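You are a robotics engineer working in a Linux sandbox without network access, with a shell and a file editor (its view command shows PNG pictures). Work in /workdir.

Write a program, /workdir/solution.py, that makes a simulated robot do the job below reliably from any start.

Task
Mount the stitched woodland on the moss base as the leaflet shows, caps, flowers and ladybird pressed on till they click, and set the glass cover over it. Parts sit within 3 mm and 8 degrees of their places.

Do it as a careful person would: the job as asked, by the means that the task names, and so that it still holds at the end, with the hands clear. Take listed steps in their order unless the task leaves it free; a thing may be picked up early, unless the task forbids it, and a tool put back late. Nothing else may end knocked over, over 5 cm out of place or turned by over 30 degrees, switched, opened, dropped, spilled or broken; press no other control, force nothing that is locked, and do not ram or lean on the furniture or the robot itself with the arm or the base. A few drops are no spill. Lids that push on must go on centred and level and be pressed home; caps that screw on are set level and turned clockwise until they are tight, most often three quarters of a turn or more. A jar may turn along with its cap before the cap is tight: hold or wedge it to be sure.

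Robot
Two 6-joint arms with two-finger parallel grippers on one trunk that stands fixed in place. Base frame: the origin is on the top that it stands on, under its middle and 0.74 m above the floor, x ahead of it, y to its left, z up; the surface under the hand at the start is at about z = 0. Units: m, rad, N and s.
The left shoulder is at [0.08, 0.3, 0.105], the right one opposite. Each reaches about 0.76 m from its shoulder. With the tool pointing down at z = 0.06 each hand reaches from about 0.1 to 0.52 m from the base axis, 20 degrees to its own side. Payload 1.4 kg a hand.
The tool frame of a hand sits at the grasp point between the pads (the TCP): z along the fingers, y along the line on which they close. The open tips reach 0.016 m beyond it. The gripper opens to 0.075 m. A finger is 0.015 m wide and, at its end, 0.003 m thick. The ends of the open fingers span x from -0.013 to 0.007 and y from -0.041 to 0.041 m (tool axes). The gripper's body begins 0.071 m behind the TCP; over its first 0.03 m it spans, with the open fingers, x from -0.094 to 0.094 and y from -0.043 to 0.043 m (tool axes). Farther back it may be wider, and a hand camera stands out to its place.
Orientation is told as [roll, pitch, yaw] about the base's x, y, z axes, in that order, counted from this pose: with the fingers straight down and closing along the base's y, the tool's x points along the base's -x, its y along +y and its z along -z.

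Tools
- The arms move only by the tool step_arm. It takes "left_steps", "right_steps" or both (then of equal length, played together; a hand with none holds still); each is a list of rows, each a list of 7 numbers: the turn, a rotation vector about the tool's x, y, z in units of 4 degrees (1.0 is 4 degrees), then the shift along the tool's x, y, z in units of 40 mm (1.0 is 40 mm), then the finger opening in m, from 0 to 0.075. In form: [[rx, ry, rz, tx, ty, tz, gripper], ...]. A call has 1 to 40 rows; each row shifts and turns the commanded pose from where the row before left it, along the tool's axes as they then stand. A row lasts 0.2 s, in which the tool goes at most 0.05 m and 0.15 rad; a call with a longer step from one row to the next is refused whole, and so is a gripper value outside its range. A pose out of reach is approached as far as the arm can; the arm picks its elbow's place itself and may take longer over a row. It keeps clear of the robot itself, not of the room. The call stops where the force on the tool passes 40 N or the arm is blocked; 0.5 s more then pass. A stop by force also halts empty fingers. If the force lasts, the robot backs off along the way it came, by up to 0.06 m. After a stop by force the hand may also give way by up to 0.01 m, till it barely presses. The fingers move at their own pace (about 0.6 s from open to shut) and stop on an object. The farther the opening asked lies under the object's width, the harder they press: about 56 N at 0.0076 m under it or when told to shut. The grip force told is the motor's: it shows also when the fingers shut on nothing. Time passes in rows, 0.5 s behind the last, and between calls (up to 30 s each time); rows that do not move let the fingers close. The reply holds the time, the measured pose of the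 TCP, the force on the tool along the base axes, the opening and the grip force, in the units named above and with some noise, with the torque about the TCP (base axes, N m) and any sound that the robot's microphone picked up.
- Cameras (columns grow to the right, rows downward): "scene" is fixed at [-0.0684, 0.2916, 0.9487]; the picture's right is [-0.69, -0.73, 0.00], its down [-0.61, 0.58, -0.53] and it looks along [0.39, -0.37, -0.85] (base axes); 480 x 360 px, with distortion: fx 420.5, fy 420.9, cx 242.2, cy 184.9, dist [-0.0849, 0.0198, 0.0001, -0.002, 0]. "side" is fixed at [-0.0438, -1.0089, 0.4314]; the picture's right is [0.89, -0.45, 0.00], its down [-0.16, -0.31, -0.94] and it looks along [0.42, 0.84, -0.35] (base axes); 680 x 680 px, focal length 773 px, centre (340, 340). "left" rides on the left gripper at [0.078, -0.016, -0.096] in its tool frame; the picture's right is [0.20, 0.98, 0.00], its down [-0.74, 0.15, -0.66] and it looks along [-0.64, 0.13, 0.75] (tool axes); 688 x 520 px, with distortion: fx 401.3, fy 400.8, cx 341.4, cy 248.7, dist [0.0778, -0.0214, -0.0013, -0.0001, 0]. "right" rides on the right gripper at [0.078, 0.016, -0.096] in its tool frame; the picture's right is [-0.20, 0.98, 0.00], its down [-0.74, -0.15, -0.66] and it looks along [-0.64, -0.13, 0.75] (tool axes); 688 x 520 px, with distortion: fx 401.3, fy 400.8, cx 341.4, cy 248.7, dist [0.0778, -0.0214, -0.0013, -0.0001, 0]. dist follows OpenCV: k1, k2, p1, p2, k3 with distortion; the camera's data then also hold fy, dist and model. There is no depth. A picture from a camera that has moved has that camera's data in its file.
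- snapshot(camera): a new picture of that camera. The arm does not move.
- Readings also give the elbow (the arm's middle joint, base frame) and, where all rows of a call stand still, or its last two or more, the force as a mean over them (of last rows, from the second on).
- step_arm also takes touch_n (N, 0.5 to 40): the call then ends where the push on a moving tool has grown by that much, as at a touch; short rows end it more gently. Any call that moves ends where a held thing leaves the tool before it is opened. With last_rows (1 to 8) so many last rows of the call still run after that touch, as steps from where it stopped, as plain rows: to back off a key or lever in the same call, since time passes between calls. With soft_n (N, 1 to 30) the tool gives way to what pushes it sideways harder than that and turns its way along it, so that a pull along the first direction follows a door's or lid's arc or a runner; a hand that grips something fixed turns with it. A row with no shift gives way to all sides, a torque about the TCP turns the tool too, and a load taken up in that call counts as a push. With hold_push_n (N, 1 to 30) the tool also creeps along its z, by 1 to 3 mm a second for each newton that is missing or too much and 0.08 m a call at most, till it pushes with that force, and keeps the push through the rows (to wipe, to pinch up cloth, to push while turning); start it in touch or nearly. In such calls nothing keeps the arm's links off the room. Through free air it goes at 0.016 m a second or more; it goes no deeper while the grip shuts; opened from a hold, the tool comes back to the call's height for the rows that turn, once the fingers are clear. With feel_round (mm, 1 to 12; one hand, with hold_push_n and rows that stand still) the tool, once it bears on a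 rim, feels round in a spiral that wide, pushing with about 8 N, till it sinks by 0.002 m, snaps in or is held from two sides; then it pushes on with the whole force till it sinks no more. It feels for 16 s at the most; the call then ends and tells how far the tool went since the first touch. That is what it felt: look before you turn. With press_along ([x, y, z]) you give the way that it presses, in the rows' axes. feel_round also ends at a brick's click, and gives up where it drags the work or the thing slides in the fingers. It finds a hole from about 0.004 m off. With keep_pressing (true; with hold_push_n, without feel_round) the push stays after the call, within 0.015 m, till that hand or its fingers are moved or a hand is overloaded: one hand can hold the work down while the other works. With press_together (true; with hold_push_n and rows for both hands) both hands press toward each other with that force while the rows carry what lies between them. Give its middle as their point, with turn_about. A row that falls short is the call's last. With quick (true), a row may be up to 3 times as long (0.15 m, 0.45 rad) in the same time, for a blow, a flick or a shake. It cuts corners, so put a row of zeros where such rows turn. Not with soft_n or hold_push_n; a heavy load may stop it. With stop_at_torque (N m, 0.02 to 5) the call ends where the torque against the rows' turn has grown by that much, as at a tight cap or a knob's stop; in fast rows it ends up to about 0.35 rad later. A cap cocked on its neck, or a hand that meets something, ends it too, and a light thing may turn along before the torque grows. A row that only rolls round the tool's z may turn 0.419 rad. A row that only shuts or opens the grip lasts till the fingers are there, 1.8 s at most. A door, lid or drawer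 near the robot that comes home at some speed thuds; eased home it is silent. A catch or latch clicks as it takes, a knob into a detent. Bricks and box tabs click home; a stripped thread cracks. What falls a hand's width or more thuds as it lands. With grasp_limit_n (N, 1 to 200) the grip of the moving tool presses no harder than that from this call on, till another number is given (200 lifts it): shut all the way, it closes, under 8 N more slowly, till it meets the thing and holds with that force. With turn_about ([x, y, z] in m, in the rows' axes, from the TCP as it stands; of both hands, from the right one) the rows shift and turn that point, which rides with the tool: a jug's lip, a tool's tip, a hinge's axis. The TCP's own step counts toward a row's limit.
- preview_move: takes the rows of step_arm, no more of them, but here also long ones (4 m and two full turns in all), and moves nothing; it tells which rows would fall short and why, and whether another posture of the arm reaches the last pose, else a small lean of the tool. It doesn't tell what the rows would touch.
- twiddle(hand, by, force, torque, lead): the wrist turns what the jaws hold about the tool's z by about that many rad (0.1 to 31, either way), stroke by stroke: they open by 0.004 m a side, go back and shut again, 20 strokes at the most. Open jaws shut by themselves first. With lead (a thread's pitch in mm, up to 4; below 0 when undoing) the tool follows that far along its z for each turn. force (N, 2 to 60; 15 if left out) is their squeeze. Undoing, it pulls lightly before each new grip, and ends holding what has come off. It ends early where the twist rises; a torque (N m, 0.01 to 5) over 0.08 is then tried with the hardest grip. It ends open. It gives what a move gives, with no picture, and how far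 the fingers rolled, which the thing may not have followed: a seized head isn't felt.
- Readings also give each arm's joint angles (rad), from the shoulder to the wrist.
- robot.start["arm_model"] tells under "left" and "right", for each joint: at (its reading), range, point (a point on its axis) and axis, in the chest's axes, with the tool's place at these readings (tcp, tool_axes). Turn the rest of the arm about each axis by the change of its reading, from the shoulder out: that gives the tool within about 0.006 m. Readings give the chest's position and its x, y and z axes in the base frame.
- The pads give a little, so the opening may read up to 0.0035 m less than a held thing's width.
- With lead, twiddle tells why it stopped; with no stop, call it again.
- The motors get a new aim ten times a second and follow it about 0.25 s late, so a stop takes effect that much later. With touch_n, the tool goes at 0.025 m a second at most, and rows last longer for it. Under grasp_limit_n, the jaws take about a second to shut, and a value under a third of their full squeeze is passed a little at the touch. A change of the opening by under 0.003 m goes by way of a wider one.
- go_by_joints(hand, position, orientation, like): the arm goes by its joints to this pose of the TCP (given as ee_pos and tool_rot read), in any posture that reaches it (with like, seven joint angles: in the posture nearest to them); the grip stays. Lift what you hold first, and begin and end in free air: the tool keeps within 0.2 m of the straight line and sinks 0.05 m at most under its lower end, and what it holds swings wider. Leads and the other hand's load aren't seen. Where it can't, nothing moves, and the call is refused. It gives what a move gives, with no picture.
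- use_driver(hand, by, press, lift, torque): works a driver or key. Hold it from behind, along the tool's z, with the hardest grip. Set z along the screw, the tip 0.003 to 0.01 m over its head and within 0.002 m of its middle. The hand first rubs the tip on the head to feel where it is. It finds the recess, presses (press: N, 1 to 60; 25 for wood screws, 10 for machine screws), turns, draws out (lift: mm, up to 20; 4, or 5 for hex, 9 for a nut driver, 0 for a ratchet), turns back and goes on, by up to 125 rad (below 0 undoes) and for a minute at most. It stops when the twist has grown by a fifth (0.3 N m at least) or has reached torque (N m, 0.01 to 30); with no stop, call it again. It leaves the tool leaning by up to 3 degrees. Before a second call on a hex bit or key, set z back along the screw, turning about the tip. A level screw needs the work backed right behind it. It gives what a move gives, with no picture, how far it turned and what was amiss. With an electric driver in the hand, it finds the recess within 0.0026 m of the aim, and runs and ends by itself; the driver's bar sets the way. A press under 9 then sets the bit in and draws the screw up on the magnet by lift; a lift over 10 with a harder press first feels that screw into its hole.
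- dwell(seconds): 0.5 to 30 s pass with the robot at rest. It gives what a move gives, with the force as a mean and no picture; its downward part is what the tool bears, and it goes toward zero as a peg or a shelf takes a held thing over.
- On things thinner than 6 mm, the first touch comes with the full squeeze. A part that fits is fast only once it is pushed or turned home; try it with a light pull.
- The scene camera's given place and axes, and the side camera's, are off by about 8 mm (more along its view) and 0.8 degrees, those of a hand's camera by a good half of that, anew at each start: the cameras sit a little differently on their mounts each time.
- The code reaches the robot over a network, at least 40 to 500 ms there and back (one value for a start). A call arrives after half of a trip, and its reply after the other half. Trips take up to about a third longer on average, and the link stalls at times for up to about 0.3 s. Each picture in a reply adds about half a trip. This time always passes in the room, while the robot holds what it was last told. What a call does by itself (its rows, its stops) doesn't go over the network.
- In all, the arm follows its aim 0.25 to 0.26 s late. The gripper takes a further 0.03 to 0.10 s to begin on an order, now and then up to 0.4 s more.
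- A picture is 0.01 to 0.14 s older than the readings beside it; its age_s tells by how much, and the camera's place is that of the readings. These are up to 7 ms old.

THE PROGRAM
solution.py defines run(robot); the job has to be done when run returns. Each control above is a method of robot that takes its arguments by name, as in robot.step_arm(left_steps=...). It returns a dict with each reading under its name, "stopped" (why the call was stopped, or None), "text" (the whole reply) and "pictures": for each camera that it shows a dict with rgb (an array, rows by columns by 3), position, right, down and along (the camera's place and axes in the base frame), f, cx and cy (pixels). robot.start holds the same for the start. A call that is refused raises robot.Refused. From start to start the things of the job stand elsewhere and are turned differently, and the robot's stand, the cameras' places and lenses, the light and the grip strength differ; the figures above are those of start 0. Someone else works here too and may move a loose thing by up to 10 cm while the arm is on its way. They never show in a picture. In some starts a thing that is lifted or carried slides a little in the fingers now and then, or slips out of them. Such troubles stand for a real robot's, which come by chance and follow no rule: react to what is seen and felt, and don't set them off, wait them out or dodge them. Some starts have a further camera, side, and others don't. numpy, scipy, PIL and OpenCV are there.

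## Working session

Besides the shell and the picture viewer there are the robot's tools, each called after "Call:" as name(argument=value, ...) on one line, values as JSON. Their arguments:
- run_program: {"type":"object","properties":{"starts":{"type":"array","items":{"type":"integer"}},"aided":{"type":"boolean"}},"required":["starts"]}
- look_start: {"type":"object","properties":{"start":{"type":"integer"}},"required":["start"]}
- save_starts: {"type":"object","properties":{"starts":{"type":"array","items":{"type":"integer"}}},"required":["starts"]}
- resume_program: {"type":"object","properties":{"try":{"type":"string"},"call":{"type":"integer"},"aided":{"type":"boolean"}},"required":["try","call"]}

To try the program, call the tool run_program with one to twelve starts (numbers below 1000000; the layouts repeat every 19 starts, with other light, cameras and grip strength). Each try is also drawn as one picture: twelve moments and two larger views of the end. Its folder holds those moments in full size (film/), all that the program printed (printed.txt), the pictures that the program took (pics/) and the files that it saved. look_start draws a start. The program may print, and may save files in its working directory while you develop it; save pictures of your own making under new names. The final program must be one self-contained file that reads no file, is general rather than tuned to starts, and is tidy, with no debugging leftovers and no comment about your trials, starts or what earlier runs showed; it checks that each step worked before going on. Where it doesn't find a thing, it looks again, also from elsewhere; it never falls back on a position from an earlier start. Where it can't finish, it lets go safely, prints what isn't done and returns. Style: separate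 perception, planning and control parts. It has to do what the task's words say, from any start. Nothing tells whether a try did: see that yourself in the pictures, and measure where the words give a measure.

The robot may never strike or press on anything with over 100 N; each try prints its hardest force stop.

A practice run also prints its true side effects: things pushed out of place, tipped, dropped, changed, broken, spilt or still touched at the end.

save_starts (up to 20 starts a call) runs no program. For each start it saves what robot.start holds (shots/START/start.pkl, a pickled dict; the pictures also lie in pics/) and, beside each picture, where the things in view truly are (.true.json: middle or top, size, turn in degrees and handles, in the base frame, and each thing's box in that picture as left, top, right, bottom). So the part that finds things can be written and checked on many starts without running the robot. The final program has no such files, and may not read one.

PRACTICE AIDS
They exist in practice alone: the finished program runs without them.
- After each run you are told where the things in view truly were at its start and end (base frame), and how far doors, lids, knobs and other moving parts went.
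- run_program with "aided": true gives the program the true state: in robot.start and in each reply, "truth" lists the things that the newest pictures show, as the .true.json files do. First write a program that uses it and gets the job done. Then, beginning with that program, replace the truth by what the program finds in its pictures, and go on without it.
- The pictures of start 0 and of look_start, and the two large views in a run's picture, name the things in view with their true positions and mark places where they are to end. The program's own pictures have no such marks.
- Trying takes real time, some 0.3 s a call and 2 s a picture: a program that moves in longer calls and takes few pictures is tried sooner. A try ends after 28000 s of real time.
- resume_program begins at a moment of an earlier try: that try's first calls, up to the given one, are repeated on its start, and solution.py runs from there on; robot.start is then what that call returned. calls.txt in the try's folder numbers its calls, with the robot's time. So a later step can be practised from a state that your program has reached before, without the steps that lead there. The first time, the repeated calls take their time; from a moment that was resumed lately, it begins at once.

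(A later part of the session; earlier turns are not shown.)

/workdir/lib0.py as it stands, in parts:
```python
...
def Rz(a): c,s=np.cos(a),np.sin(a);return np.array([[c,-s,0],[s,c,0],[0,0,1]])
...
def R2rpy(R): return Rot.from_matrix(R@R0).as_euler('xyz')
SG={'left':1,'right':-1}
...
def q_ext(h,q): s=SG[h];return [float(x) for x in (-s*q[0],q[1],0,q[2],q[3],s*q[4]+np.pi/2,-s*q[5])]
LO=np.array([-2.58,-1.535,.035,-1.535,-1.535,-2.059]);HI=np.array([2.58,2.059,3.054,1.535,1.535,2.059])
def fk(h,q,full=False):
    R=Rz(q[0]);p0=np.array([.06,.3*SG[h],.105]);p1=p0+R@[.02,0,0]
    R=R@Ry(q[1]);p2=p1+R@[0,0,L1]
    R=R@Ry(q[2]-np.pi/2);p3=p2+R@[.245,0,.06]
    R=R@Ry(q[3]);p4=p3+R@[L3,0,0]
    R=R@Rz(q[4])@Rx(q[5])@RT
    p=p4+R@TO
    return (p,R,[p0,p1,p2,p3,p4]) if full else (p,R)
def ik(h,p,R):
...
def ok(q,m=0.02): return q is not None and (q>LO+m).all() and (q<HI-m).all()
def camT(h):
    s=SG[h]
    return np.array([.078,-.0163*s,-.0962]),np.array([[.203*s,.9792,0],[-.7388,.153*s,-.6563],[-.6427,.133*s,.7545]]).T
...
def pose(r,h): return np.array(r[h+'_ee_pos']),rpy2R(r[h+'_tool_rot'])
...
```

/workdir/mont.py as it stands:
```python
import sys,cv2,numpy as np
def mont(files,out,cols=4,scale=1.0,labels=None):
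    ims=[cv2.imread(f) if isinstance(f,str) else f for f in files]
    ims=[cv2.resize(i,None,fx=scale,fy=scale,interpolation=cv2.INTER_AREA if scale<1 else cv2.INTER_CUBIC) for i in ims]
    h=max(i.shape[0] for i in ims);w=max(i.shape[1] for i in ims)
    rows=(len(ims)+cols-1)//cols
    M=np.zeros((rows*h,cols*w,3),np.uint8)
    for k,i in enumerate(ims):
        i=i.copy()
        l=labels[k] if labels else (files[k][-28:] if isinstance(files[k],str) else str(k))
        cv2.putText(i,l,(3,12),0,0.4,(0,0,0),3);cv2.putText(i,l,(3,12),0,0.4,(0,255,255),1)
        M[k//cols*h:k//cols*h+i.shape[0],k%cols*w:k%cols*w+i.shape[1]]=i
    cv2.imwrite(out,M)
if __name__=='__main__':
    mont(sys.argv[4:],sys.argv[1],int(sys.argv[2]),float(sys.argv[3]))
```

View /workdir/v/a.png

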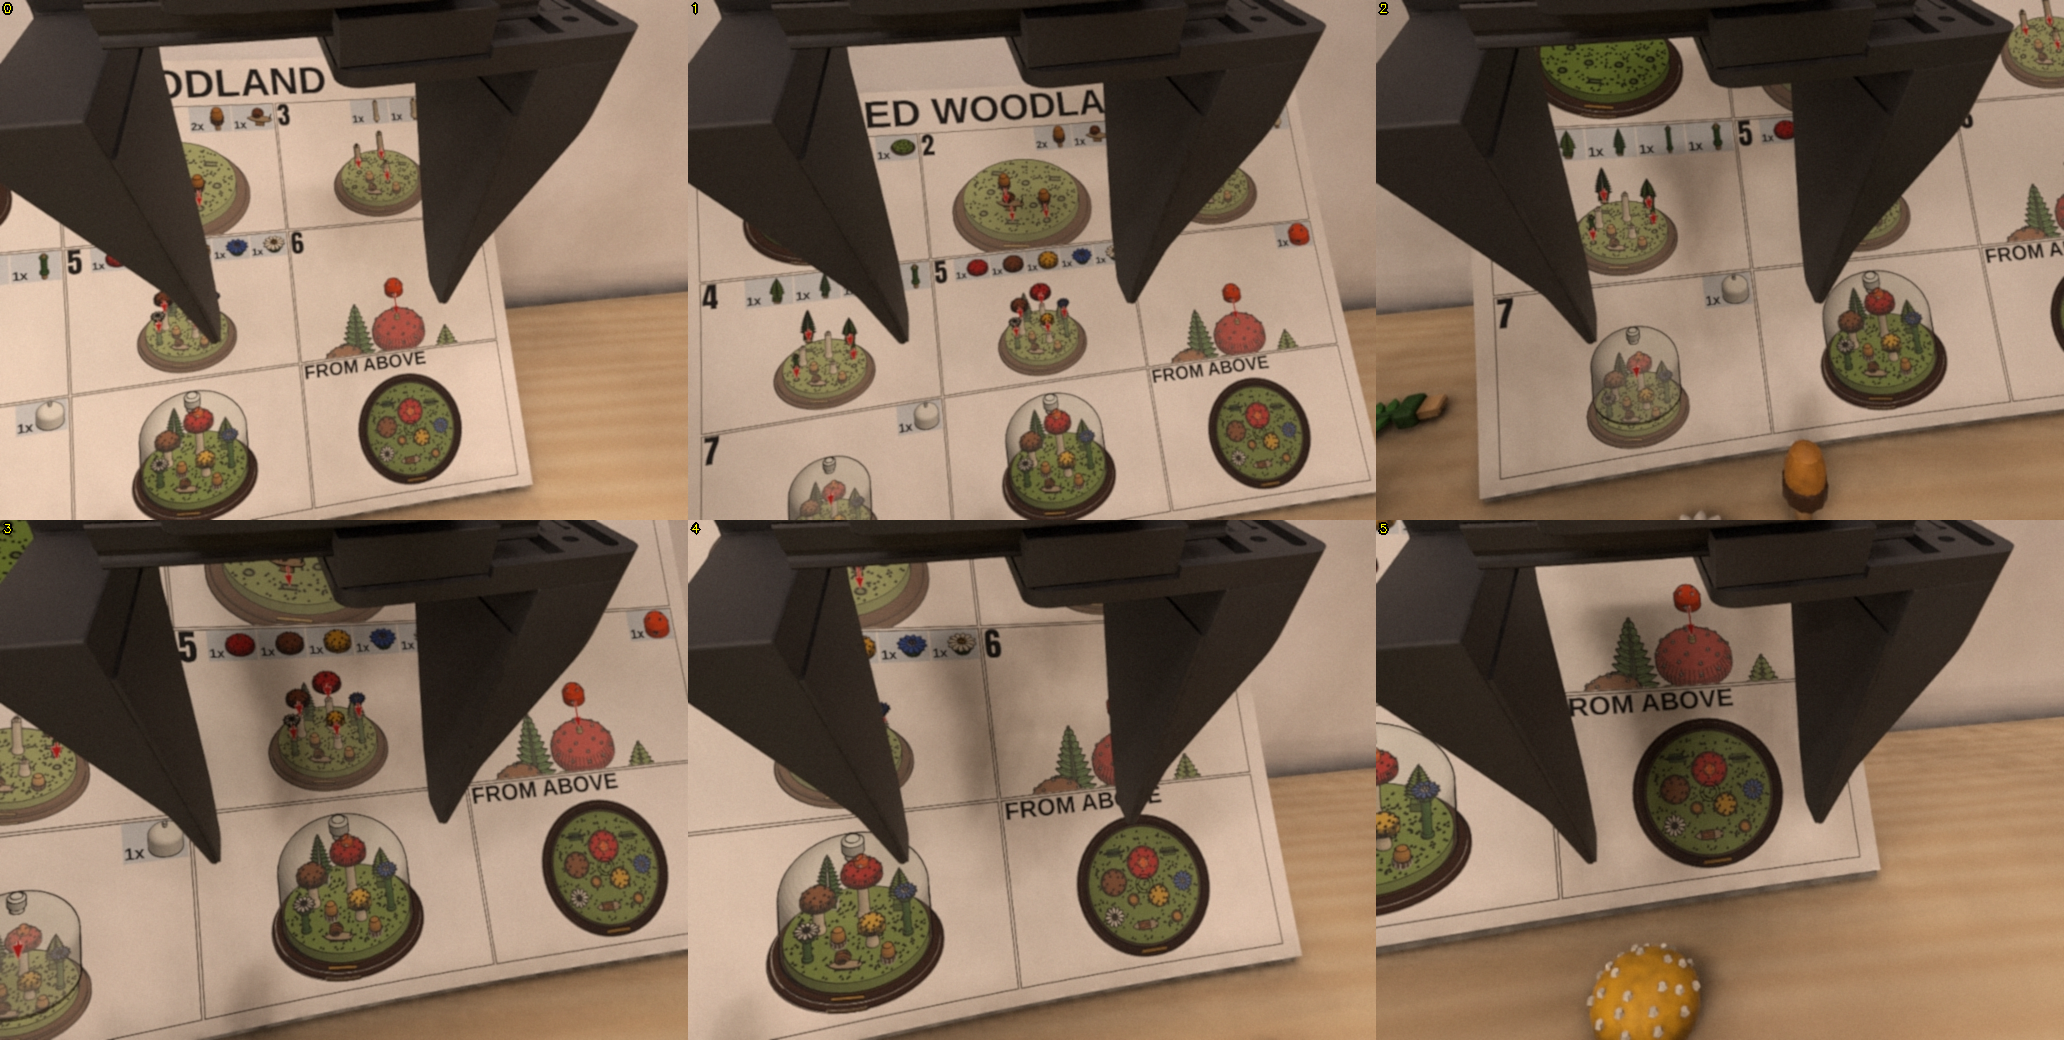

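View /workdir/v/b.png

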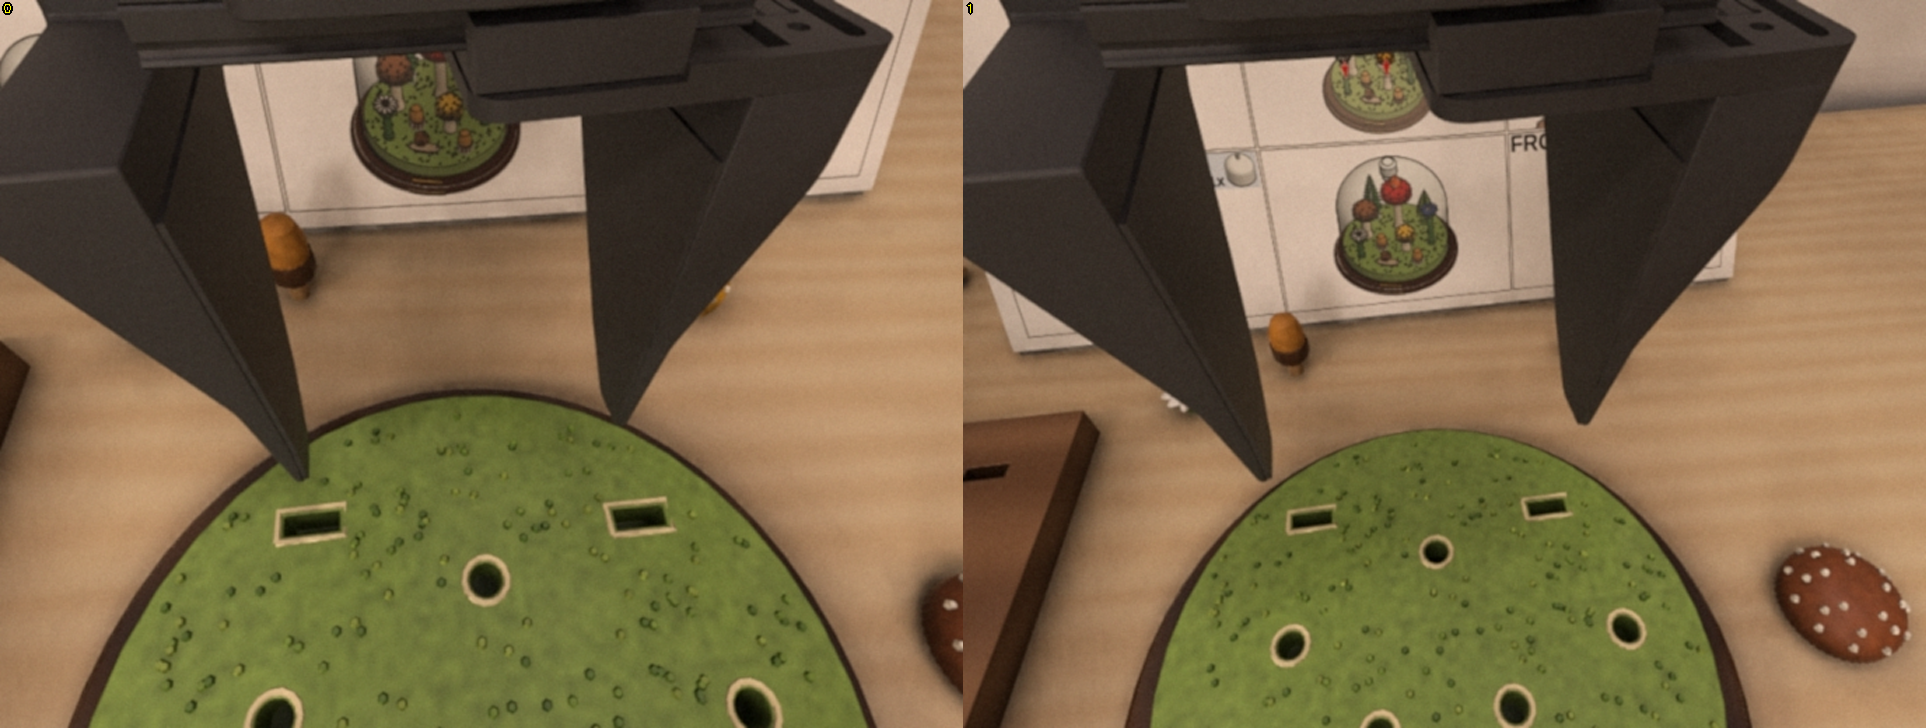

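```bash
cd /workdir; python3 - <<'E'
import pickle,cv2
from mont import mont
L=pickle.load(open('runs/003_start0/log.pkl','rb'))
ims=[l['pictures']['right']['rgb'][::-1,::-1,::-1].copy() for l in L]
a=ims[4][305:500,70:265];b=ims[5][175:370,235:430];c=ims[5][40:200,200:420]
f=lambda x:cv2.convertScaleAbs(cv2.resize(x,(620,620),interpolation=cv2.INTER_CUBIC),alpha=1.5)
mont([f(a),f(b),f(ims[1][115:265,255:415])],'v/a.png',3)
E
```

```text
(no output)
```

View /workdir/v/a.png

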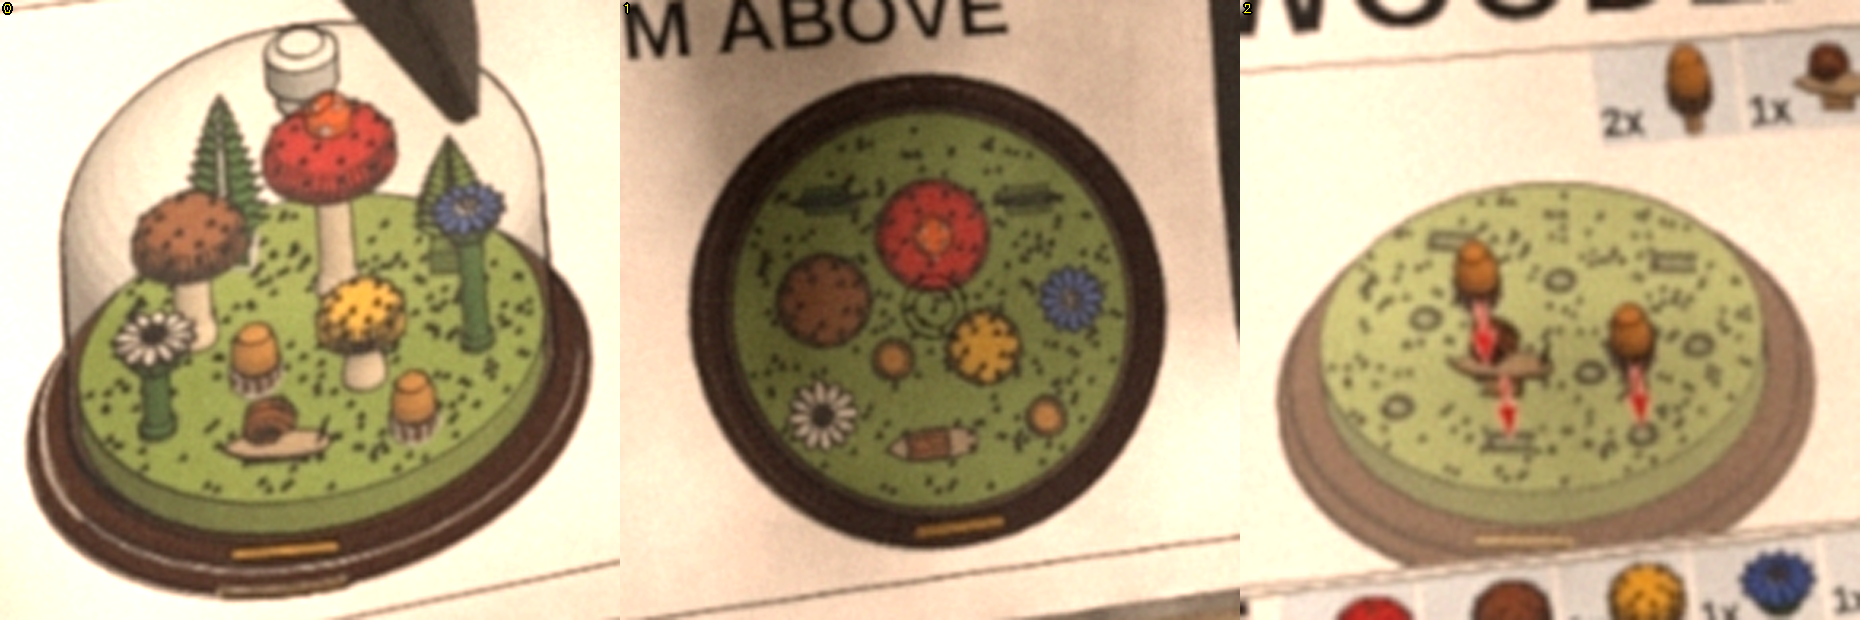

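View /workdir/runs/003_start0/film.png

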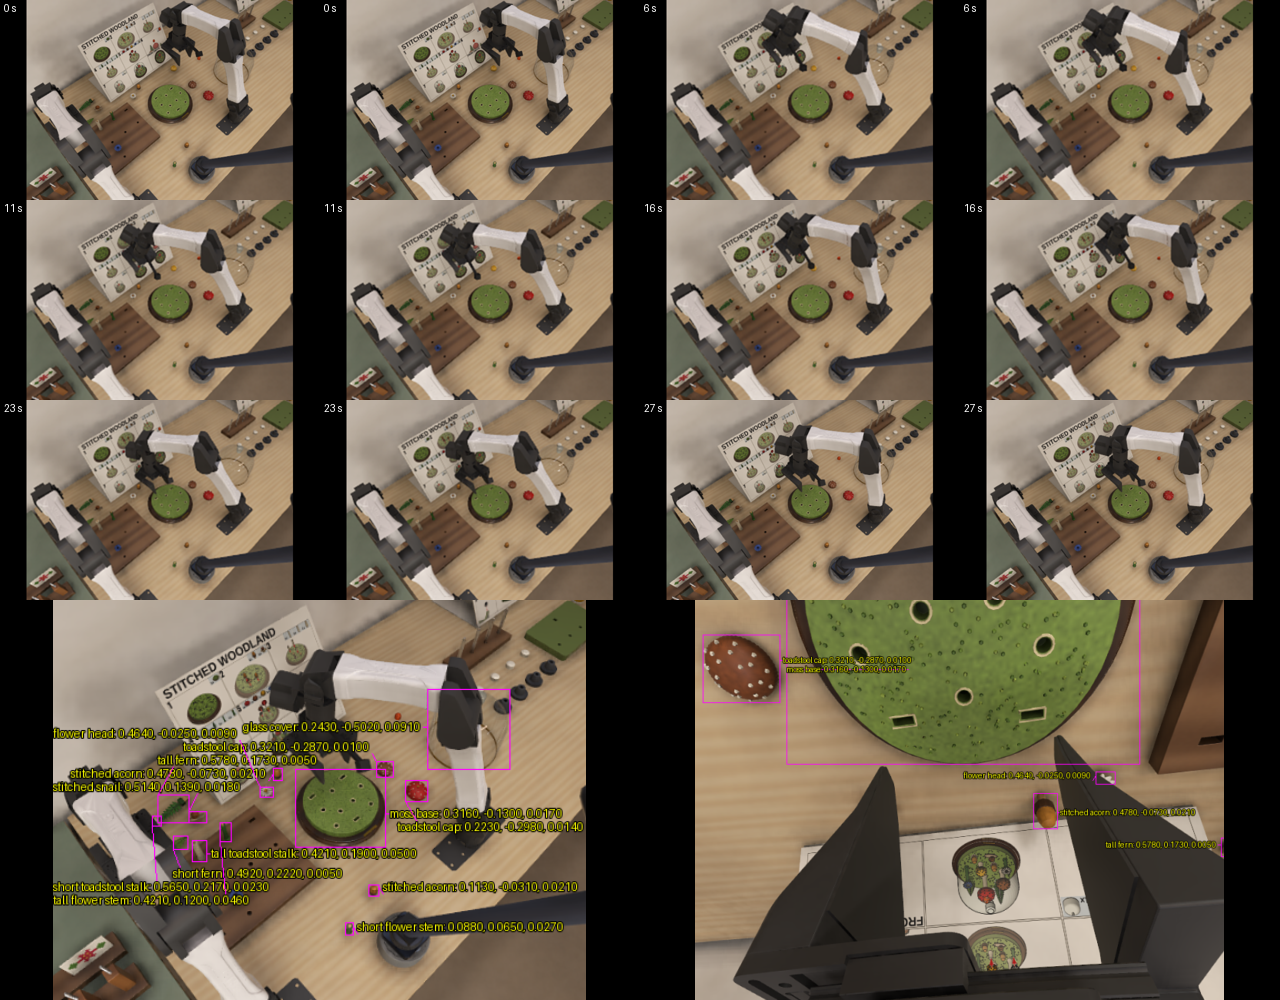

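```bash
cd /workdir; cat >> lib0.py <<'E'
def body_spheres(h,q):
    p,R,P=fk(h,q,True);s=SG[h]
    T=np.array([[0,.04,.008,.012],[0,-.04,.008,.012],[0,0,.008,.012],[-.01,.035,-.03,.025],[-.01,-.035,-.03,.025],[-.07,.025,-.08,.035],[-.07,-.025,-.08,.035],[-.015,.025,-.08,.035],[-.015,-.025,-.08,.035],[.08,-.016*s,-.098,.022],[.04,-.01*s,-.11,.015],[-.044,0,-.13,.04],[-.044,0,-.166,.07]])
    S=[np.r_[p+R@t[:3],t[3]] for t in T]
    for a,b in ((1,2),(2,3),(3,4)):
        for u in np.linspace(0,1,6): S.append(np.r_[P[a]*(1-u)+P[b]*u,.05])
    return np.array(S)
def clear0(h,q,cover,other,zmin=.11):
    S=body_spheres(h,q);c=S[:,:3];r=S[:,3]
    d=[np.min((c[:13,2]-r[:13])-zmin),np.min(.53+.35*c[:,2]-c[:,0]-r),
       np.min(np.hypot(np.maximum(np.hypot(c[:,0]-cover[0],c[:,1]-cover[1])-.095,0),np.maximum(c[:,2]-.17,0))-r)-.01,
       np.min(np.hypot(c[:,0]+.02,c[:,1])-.07-r)]
    d.append(np.min(np.linalg.norm(c[:,None]-other[None,:,:3],axis=2)-r[:,None]-other[None,:,3])-.02)
    return min(d)
class Arm0:
    def __init__(s,robot,cover):
        s.robot=robot;s.cover=cover;s.q={h:ik(h,*pose(robot.start,h)) for h in SG};s.g={h:.075 for h in SG};s.rng=np.random.default_rng(0);s.log=[]
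    def path_ok(s,h,a,b,zmin):
        o='left' if h=='right' else 'right';O=body_spheres(o,s.q[o]);c0=min(0,clear0(h,a,s.cover,O,zmin)-.002)
        return all(clear0(h,a+(b-a)*u,s.cover,O,zmin)>=c0*(u<.99) for u in np.linspace(1,0,15))
    def jgo(s,h,q):
        p,R=fk(h,q);s.r=s.robot.go_by_joints(hand=h,position=list(map(float,p)),orientation=list(map(float,R2rpy(R))),like=q_ext(h,q));s.prev=s.q[h];s.q[h]=q
    def go(s,h,q,zmin=.11):
        q=np.array(q,float)
        try:
            if s.path_ok(h,s.q[h],q,zmin): s.jgo(h,q);return True
            for k in range(40):
                m=(s.q[h]+q)/2+s.rng.normal(0,.3,6)-[0,.2,.2,0,0,0]
                if ok(m) and s.path_ok(h,s.q[h],m,zmin) and s.path_ok(h,m,q,zmin): s.jgo(h,m);s.jgo(h,q);return True
        except s.robot.Refused as e: print('refused',e)
        return False
    def grip(s,h,g):
        s.g[h]=g;s.r=s.robot.step_arm(**{h+'_steps':[[0,0,0,0,0,0,g]]})
    def snap(s,h,tag='',wait=.8):
        if wait: s.r=s.robot.dwell(seconds=wait)
        r=s.robot.snapshot(camera=h);pic=r['pictures'][h]
        s.log.append(dict(h=h,tag=tag,r={k:v for k,v in s.r.items() if k not in('pictures','text')},cam={k:v for k,v in pic.items() if k!='rgb'},qc={k:v.copy() for k,v in s.q.items()},truth=r.get('truth')))
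        return pic
    def save(s): pickle.dump(s.log,open('log.pkl','wb'))
def load(run):
    import glob,cv2
    L=pickle.load(open(run+'/log.pkl','rb'))
    F=sorted((f for f in glob.glob(run+'/pics/*.png') if '/000_' not in f),key=lambda f:int(f.split('/')[-1].split('_')[0]))
    for l,f in zip(L,F): l['file']=f
    return L
E
cat > solution.py <<'E'
import sys,os,time
sys.path.insert(0,'/workdir')
from lib0 import *
def run(robot):
    t0=time.time()
    T={t['name']:t for t in robot.start['truth']}
    A=Arm0(robot,T['glass cover']['centre']);b=np.array(T['moss base']['centre'])+[0,0,.017]
    park=np.array([0,-.5,.9,1.3,0,0])
    for h in SG:
        q=park.copy();q[0]=A.q[h][0];print(A.go(h,q),end=' ')
    rng=np.random.default_rng(1)
    for h in SG:
        c,Rc=camT(h);n=0
        for g in (.075,.05,.025,0):
            A.grip(h,g);A.snap(h,'grip',0)
        for k in range(200000):
            q=rng.uniform(LO+.1,HI-.1);q[0]=np.arctan2(b[1]-.3*SG[h],b[0]-.06)+rng.uniform(-.7,.7);q[3]=rng.uniform(.3,1.45)
            p,R=fk(h,q);v=(R@Rc).T@(b-p-R@c)
            if not(.16<v[2]<.34 and abs(v[0]/v[2])<.35 and -.42<v[1]/v[2]<-.3): continue
            if (p+R@c-b)[2]/np.linalg.norm(v)<.6: continue
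            if not A.path_ok(h,q,q,.11): continue
            if A.go(h,q): A.snap(h,'base');n+=1
            if n>=24: break
        q=park.copy();A.go(h,q)
    A.save();print(t0,time.time()-t0)
E
```

```text
(no output)
```

Call:
run_program(starts=[2,4,17], aided=true)

```text
start 2: the program ran to its end; ended at 159 s after 165 calls; force stops 0; side effects: none; picture: runs/004_start2/film.png
truly, at the start (base frame, m): moss base middle [0.316, -0.03, 0.017], turned -90.0 degrees; stitched snail middle [0.133, 0.406, 0.018], turned -48.0 degrees; stitched acorn middle [0.472, 0.096, 0.021], turned -49.0 degrees; stitched acorn middle [0.526, 0.278, 0.021], turned 65.0 degrees; tall fern middle [0.581, 0.201, 0.005], turned -52.0 degrees; short fern middle [0.456, -0.073, 0.005], turned 51.0 degrees; short toadstool stalk middle [0.585, 0.292, 0.023], turned -87.0 degrees; medium toadstool stalk middle [0.132, 0.06, 0.033], turned 98.0 degrees; tall toadstool stalk middle [0.421, 0.29, 0.05], turned -90.0 degrees; short flower stem middle [0.324, 0.101, 0.027], turned -58.0 degrees; tall flower stem middle [0.421, 0.22, 0.046], turned -90.0 degrees; glass cover middle [0.248, -0.399, 0.091], turned 81.0 degrees; toadstool cap middle [0.448, -0.256, 0.009], turned 90.0 degrees; toadstool cap middle [0.305, -0.241, 0.01], turned 118.0 degrees; toadstool cap middle [0.159, -0.19, 0.014], turned 24.0 degrees; flower head middle [0.178, 0.308, 0.009], turned 29.0 degrees
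truly, at the end (base frame, m): moss base middle [0.316, -0.03, 0.017], turned -90.0 degrees; stitched snail middle [0.133, 0.406, 0.018], turned -48.0 degrees; stitched acorn middle [0.472, 0.096, 0.021], turned -49.0 degrees; stitched acorn middle [0.526, 0.278, 0.021], turned 65.0 degrees; tall fern middle [0.581, 0.201, 0.005], turned -52.0 degrees; short fern middle [0.456, -0.073, 0.005], turned 51.0 degrees; short toadstool stalk middle [0.585, 0.292, 0.023], turned -87.0 degrees; medium toadstool stalk middle [0.132, 0.06, 0.033], turned 98.0 degrees; tall toadstool stalk middle [0.421, 0.29, 0.05], turned -90.0 degrees; short flower stem middle [0.324, 0.101, 0.027], turned -58.0 degrees; tall flower stem middle [0.421, 0.22, 0.046], turned -90.0 degrees; glass cover middle [0.248, -0.399, 0.091], turned 81.0 degrees; toadstool cap middle [0.448, -0.256, 0.009], turned 90.0 degrees; toadstool cap middle [0.305, -0.241, 0.01], turned 118.0 degrees; toadstool cap middle [0.159, -0.19, 0.014], turned 24.0 degrees; flower head middle [0.178, 0.308, 0.009], turned 29.0 degrees
True True 1797996345.760985 188.3186731338501

start 4: the program ran to its end; ended at 197 s after 165 calls; force stops 0; side effects: none; picture: runs/004_start4/film.png
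truly, at the start (base frame, m): moss base middle [0.3, -0.02, 0.017], turned -82.0 degrees; stitched snail middle [0.155, 0.395, 0.018], turned 149.0 degrees; stitched acorn middle [0.168, 0.171, 0.021], turned -113.0 degrees; stitched acorn middle [0.251, 0.29, 0.027], turned -90.0 degrees; tall fern middle [0.129, 0.088, 0.005], turned 174.0 degrees; short fern middle [0.504, 0.312, 0.005], turned 86.0 degrees; short toadstool stalk middle [0.257, 0.441, 0.023], turned -68.0 degrees; medium toadstool stalk middle [0.508, 0.394, 0.033], turned -56.0 degrees; tall toadstool stalk middle [0.421, 0.29, 0.05], turned -90.0 degrees; short flower stem middle [0.162, 0.224, 0.027], turned -6.0 degrees; tall flower stem middle [0.421, 0.22, 0.046], turned -90.0 degrees; glass cover middle [0.336, -0.442, 0.091], turned 87.0 degrees; toadstool cap middle [0.468, -0.178, 0.009], turned -78.0 degrees; toadstool cap middle [0.298, -0.202, 0.01], turned -162.0 degrees; toadstool cap middle [0.09, -0.112, 0.014], turned 112.0 degrees; flower head middle [0.106, 0.043, 0.01], turned -8.0 degrees
truly, at the end (base frame, m): moss base middle [0.3, -0.02, 0.017], turned -82.0 degrees; stitched snail middle [0.155, 0.395, 0.018], turned 149.0 degrees; stitched acorn middle [0.168, 0.171, 0.021], turned -113.0 degrees; stitched acorn middle [0.251, 0.29, 0.027], turned -90.0 degrees; tall fern middle [0.129, 0.088, 0.005], turned 174.0 degrees; short fern middle [0.504, 0.312, 0.005], turned 86.0 degrees; short toadstool stalk middle [0.257, 0.441, 0.023], turned -68.0 degrees; medium toadstool stalk middle [0.508, 0.394, 0.033], turned -56.0 degrees; tall toadstool stalk middle [0.421, 0.29, 0.05], turned -90.0 degrees; short flower stem middle [0.162, 0.224, 0.027], turned -6.0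 degrees; tall flower stem middle [0.421, 0.22, 0.046], turned -90.0 degrees; glass cover middle [0.336, -0.442, 0.091], turned 87.0 degrees; toadstool cap middle [0.468, -0.178, 0.009], turned -78.0 degrees; toadstool cap middle [0.298, -0.202, 0.01], turned -162.0 degrees; toadstool cap middle [0.09, -0.112, 0.014], turned 112.0 degrees; flower head middle [0.106, 0.043, 0.01], turned -8.0 degrees
True True 1797996336.5675504 212.3817265033722

start 17: the program ran to its end; ended at 193 s after 168 calls; force stops 0; side effects: none; picture: runs/004_start17/film.png
truly, at the start (base frame, m): moss base middle [0.306, -0.052, 0.017], turned 89.0 degrees; stitched snail middle [0.626, 0.288, 0.018], turned 160.0 degrees; stitched acorn middle [0.428, 0.426, 0.021], turned 1.0 degrees; stitched acorn middle [0.126, 0.053, 0.021], turned -9.0 degrees; tall fern middle [0.498, 0.253, 0.005], turned -15.0 degrees; short fern middle [0.144, 0.182, 0.005], turned -54.0 degrees; short toadstool stalk middle [0.171, 0.319, 0.023], turned -178.0 degrees; tall toadstool stalk middle [0.421, 0.29, 0.05], turned -90.0 degrees; short flower stem middle [0.44, -0.025, 0.027], turned 21.0 degrees; tall flower stem middle [0.421, 0.22, 0.046], turned -90.0 degrees; glass cover middle [0.26, -0.42, 0.091], turned 89.0 degrees; toadstool cap middle [0.458, -0.221, 0.009], turned -93.0 degrees; toadstool cap middle [0.425, -0.319, 0.01], turned -63.0 degrees; toadstool cap middle [0.263, -0.259, 0.014], turned 23.0 degrees; flower head middle [0.488, 0.385, 0.009], turned 143.0 degrees; flower head middle [0.383, 0.351, 0.027], turned -136.0 degrees
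truly, at the end (base frame, m): moss base middle [0.306, -0.052, 0.017], turned 89.0 degrees; stitched snail middle [0.626, 0.288, 0.018], turned 160.0 degrees; stitched acorn middle [0.428, 0.426, 0.021], turned 1.0 degrees; stitched acorn middle [0.126, 0.053, 0.021], turned -9.0 degrees; tall fern middle [0.498, 0.253, 0.005], turned -15.0 degrees; short fern middle [0.144, 0.182, 0.005], turned -54.0 degrees; short toadstool stalk middle [0.171, 0.319, 0.023], turned -178.0 degrees; medium toadstool stalk middle [0.468, 0.062, 0.033], turned -9.0 degrees; tall toadstool stalk middle [0.421, 0.29, 0.05], turned -90.0 degrees; short flower stem middle [0.44, -0.025, 0.027], turned 21.0 degrees; tall flower stem middle [0.421, 0.22, 0.046], turned -90.0 degrees; glass cover middle [0.26, -0.42, 0.091], turned 89.0 degrees; toadstool cap middle [0.458, -0.221, 0.009], turned -93.0 degrees; toadstool cap middle [0.425, -0.319, 0.01], turned -63.0 degrees; toadstool cap middle [0.263, -0.259, 0.014], turned 23.0 degrees; flower head middle [0.488, 0.385, 0.009], turned 143.0 degrees
True True refused it found no way there; nothing moved
1797996341.894385 213.17848086357117
```

```bash
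cd /workdir; python3 - <<'E'
from lib0 import *
from mont import mont
F=[]
for s,ks in ((2,(0,3,5,33)),(4,(1,6,8,35)),(17,(30,7,9,40))):
    L=load(f'runs/004_start{s}');F+=[L[k]['file'] for k in ks]
mont(F,'v/a.png',4,.7)
E
```

```text
(no output)
```

View /workdir/v/a.png

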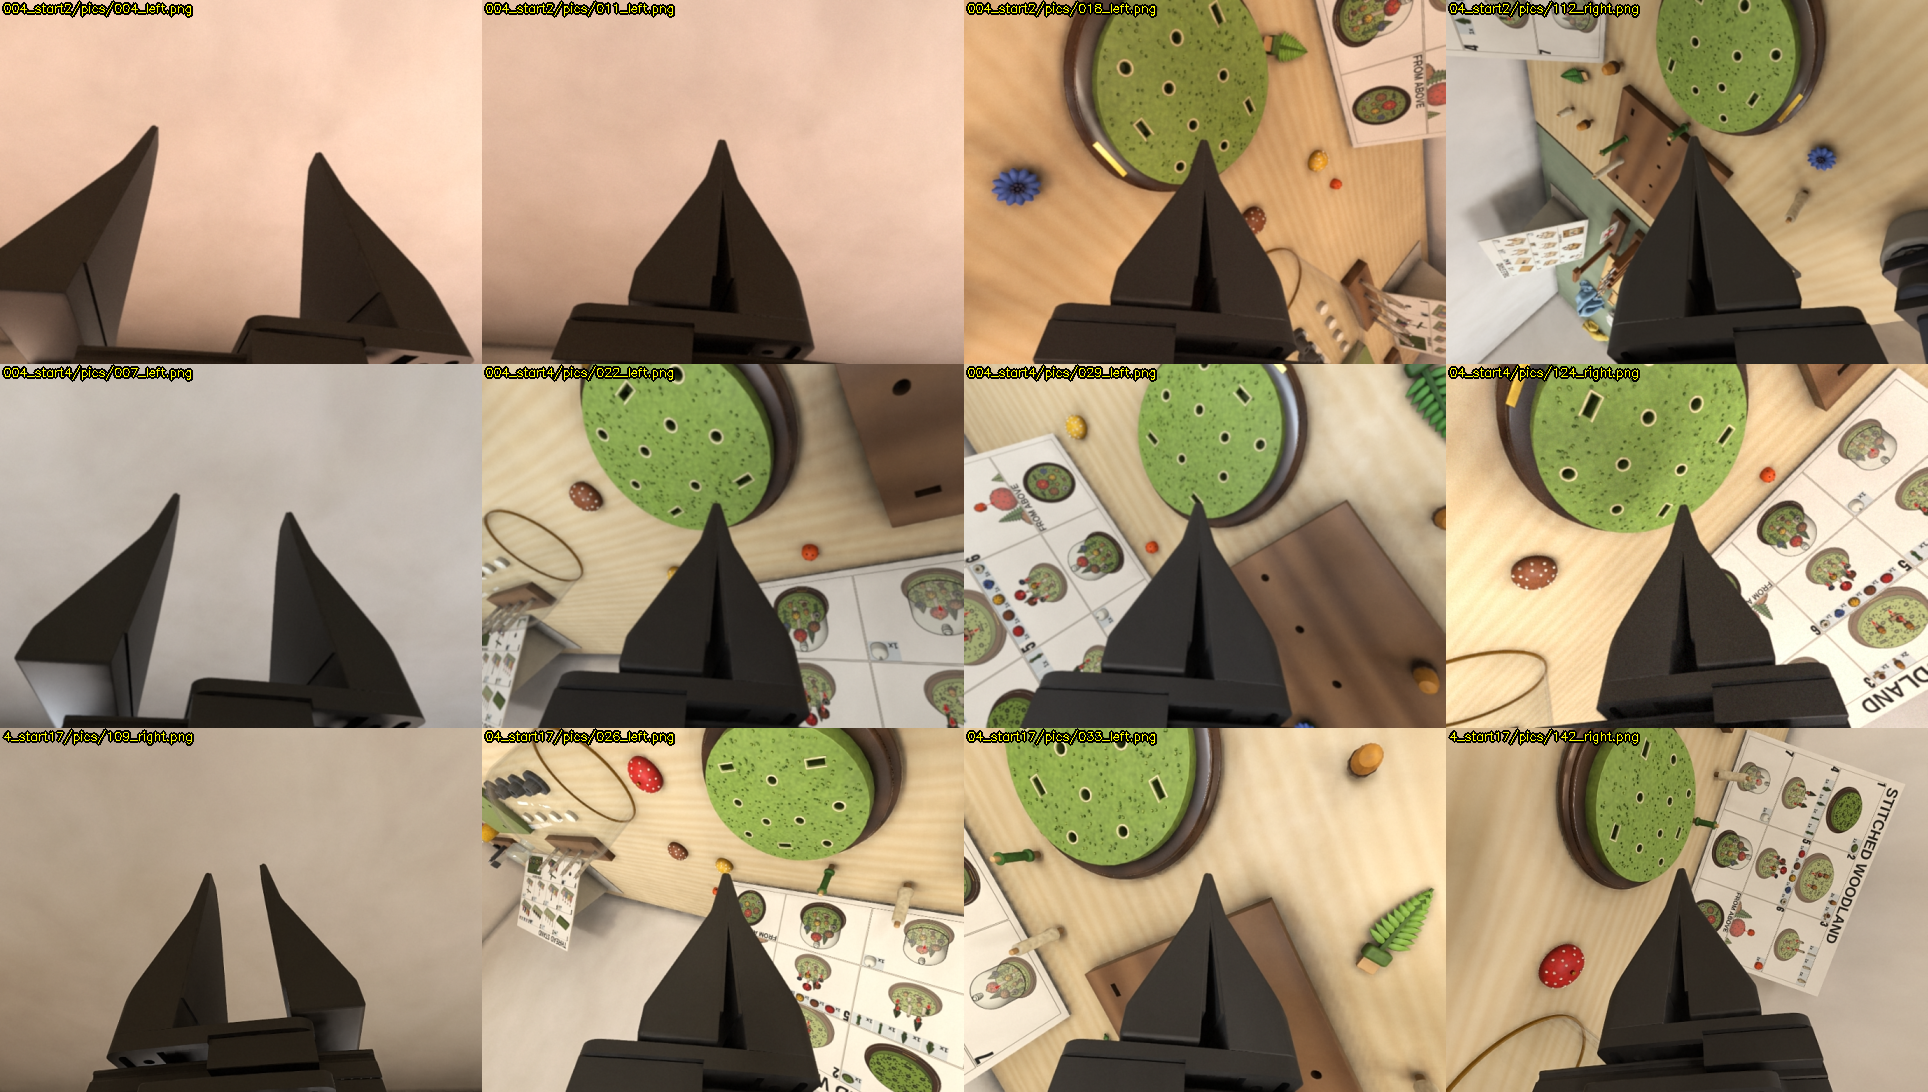

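```bash
cd /workdir; cat > vis0.py <<'E'
from lib0 import *
import cv2
from scipy import ndimage as ndi
class Cam:
    def __init__(s,d,p=None,R=None):
        s.d=d;s.K=np.array([[d['f'],0,d['cx']],[0,d.get('fy',d['f']),d['cy']],[0,0,1]]);s.dist=np.array(d.get('dist',np.zeros(5)),float)
        s.p=np.array(d['position']) if p is None else p
        if R is None:
            U,_,V=np.linalg.svd(np.array([d['right'],d['down'],d['along']]).T);R=U@V
        s.R=R
    def proj(s,X):
        v=(np.asarray(X)-s.p)@s.R;z=np.maximum(v[...,2],1e-3);x=v[...,0]/z;y=v[...,1]/z
        k1,k2,p1,p2,k3=s.dist;r2=np.minimum(x*x+y*y,2.);f=1+k1*r2+k2*r2*r2
        return np.stack([s.K[0,0]*(x*f+2*p1*x*y+p2*(r2+2*x*x))+s.K[0,2],s.K[1,1]*(y*f+p1*(r2+2*y*y)+2*p2*x*y)+s.K[1,2]],-1)
    def ray(s,uv):
        uv=np.asarray(uv,float);n=cv2.undistortPoints(uv.reshape(-1,1,2),s.K,s.dist).reshape(-1,2)
        return (np.c_[n,np.ones(len(n))]@s.R.T).reshape(uv.shape[:-1]+(3,))
    def onz(s,uv,z):
        d=s.ray(uv);return s.p+d*((z-s.p[2])/d[...,2])[...,None]
    def warp(s,im,X):
        uv=s.proj(X).astype(np.float32);return cv2.remap(im,uv[...,0],uv[...,1],cv2.INTER_LINEAR)
def grid(c,u,v,hu,hv,res):
    a=np.arange(-round(hu/res),round(hu/res)+1)*res;b=np.arange(-round(hv/res),round(hv/res)+1)*res
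    return np.array(c)+a[None,:,None]*np.array(u)+b[:,None,None]*np.array(v)
def rim_blobs(im):
    f=cv2.GaussianBlur(im.astype(np.float32),(0,0),.7)+4;b,g,r=cv2.split(f)
    green=((g>r*1.0)&(g>b*1.3)).astype(np.uint8)
    n,lab,st,_=cv2.connectedComponentsWithStats(cv2.morphologyEx(green,cv2.MORPH_OPEN,np.ones((5,5))))
    k=1+np.argmax(st[1:,4]);m=ndi.binary_fill_holes(lab==k)
    med=np.median(f[lab==k],0)
    s=(r-med[2])/med[1]+(b-med[0])/med[1]*.5
    rim=(s>.28)&m
    fill=ndi.binary_fill_holes(cv2.dilate(rim.astype(np.uint8),np.ones((3,3))))
    n,lab,st,ce=cv2.connectedComponentsWithStats(fill.astype(np.uint8))
    return np.array([ce[i] for i in range(1,n) if st[i,4]>50 and (g[lab==i]<.5*med[1]).mean()>.08]),s
E
python3 - <<'E'
from vis0 import *
from mont import mont
L=load('runs/004_start2');O=[]
for l in L[4:28]:
    im=cv2.imread(l['file']);B,s=rim_blobs(im);c=Cam(l['cam'])
    if len(B)==10 and len(O)<2:
        X=c.onz(B,.034)-[.316,-.03,0];print((X@Rz(-np.pi/2))[:,:2].round(3).tolist())
        O.append(c.warp(im,grid([.316,-.03,.034],[0,-1,0],[-1,0,0],.14,.14,.0005)))
mont(O,'v/a.png',2)
E
```

```text
Traceback (most recent call last):
  File "<stdin>", line 9, in <module>
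  File "/workdir/mont.py", line 5, in mont
    h=max(i.shape[0] for i in ims);w=max(i.shape[1] for i in ims)
ValueError: max() iterable argument is empty
```

View /workdir/v/a.png

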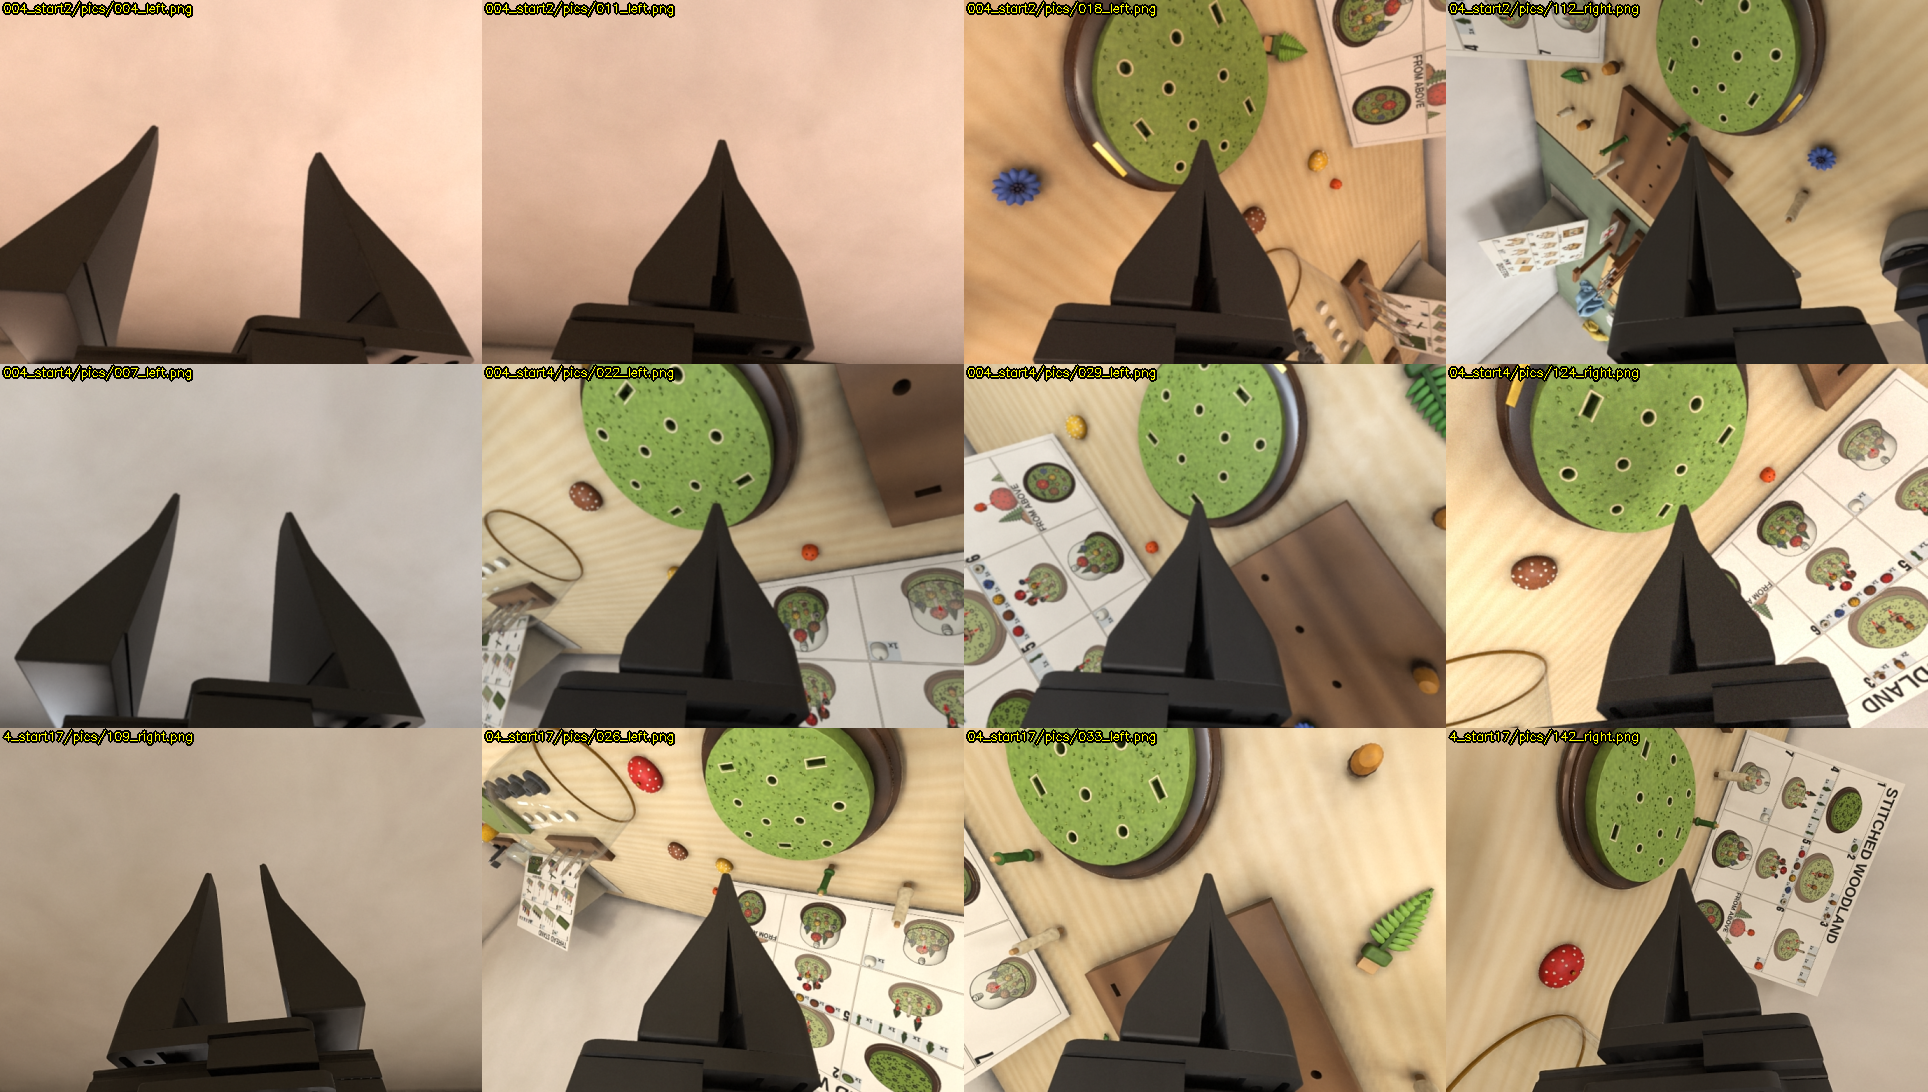

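```bash
cd /workdir; rm v/*; python3 - <<'E'
import re
s=open('vis0.py').read()
s=s[:s.index('def rim_blobs')]+'''def rim_blobs(im,cam,b):
    f=cv2.GaussianBlur(im.astype(np.float32),(0,0),.7)+4;bl,g,r=cv2.split(f)
    P=cam.warp(f,grid([b[0],b[1],.034],[1,0,0],[0,1,0],.05,.05,.002)).reshape(-1,3);med=np.median(P[P[:,1]>30],0)
    green=((abs(np.log(r/g)-np.log(med[2]/med[1]))<.1)&(abs(np.log(bl/g)-np.log(med[0]/med[1]))<.35)).astype(np.uint8)
    n,lab,st,_=cv2.connectedComponentsWithStats(cv2.morphologyEx(green,cv2.MORPH_OPEN,np.ones((3,3))))
    k=1+np.argmax(st[1:,4]);m=ndi.binary_fill_holes(lab==k)
    s=(r-med[2])/med[1]+(bl-med[0])/med[1]*.5
    rim=(s>.3)&m
    fill=ndi.binary_fill_holes(cv2.dilate(rim.astype(np.uint8),np.ones((3,3))))
    n,lab,st,ce=cv2.connectedComponentsWithStats(fill.astype(np.uint8))
    return np.array([ce[i] for i in range(1,n) if st[i,4]>50 and (g[lab==i]<.5*med[1]).mean()>.08]),s
'''
open('vis0.py','w').write(s)
E
python3 - <<'E'
from vis0 import *
from mont import mont
L=load('runs/004_start2');O=[]
for l in L[4:28]:
    im=cv2.imread(l['file']);c=Cam(l['cam']);B,s=rim_blobs(im,c,[.316,-.03]);print(len(B),end=' ')
    if len(B)==10 and len(O)<2:
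        X=c.onz(B,.034)-[.316,-.03,0];print((X@Rz(-np.pi/2))[:,:2].round(3).tolist())
        O.append(c.warp(im,grid([.316,-.03,.034],[0,-1,0],[-1,0,0],.14,.14,.0005)))
mont(O,'v/a.png',2)
E
```

```text
6 7 6 5 6 6 6 6 7 4 4 5 5 7 7 6 4 4 7 6 5 5 3 6 Traceback (most recent call last):
  File "<stdin>", line 9, in <module>
  File "/workdir/mont.py", line 5, in mont
    h=max(i.shape[0] for i in ims);w=max(i.shape[1] for i in ims)
ValueError: max() iterable argument is empty
```

View /workdir/v/a.png

```text
The path /workdir/v/a.png does not exist. Please provide a valid path.
```

```bash
cd /workdir; python3 - <<'E'
from vis0 import *
from mont import mont
L=load('runs/004_start2');O=[]
for l in (L[5],L[12]):
    im=cv2.imread(l['file']);c=Cam(l['cam']);B,s=rim_blobs(im,c,[.316,-.03]);print(len(B),end=' ')
    X=c.onz(B,.034)-[.316,-.03,0];print((X@Rz(-np.pi/2))[:,:2].round(3).tolist())
    O.append(c.warp(im,grid([.316,-.03,.034],[0,-1,0],[-1,0,0],.12,.12,.0004)))
mont(O,'v/a.png',2)
E
```

```text
7 [[-0.039, 0.011], [-0.046, -0.041], [0.014, 0.036], [-0.011, -0.019], [0.031, -0.018], [0.076, 0.001], [0.057, -0.053]]
7 [[-0.046, -0.036], [0.057, -0.046], [-0.011, -0.013], [0.032, -0.011], [-0.039, 0.016], [0.076, 0.007], [0.014, 0.042]]
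```

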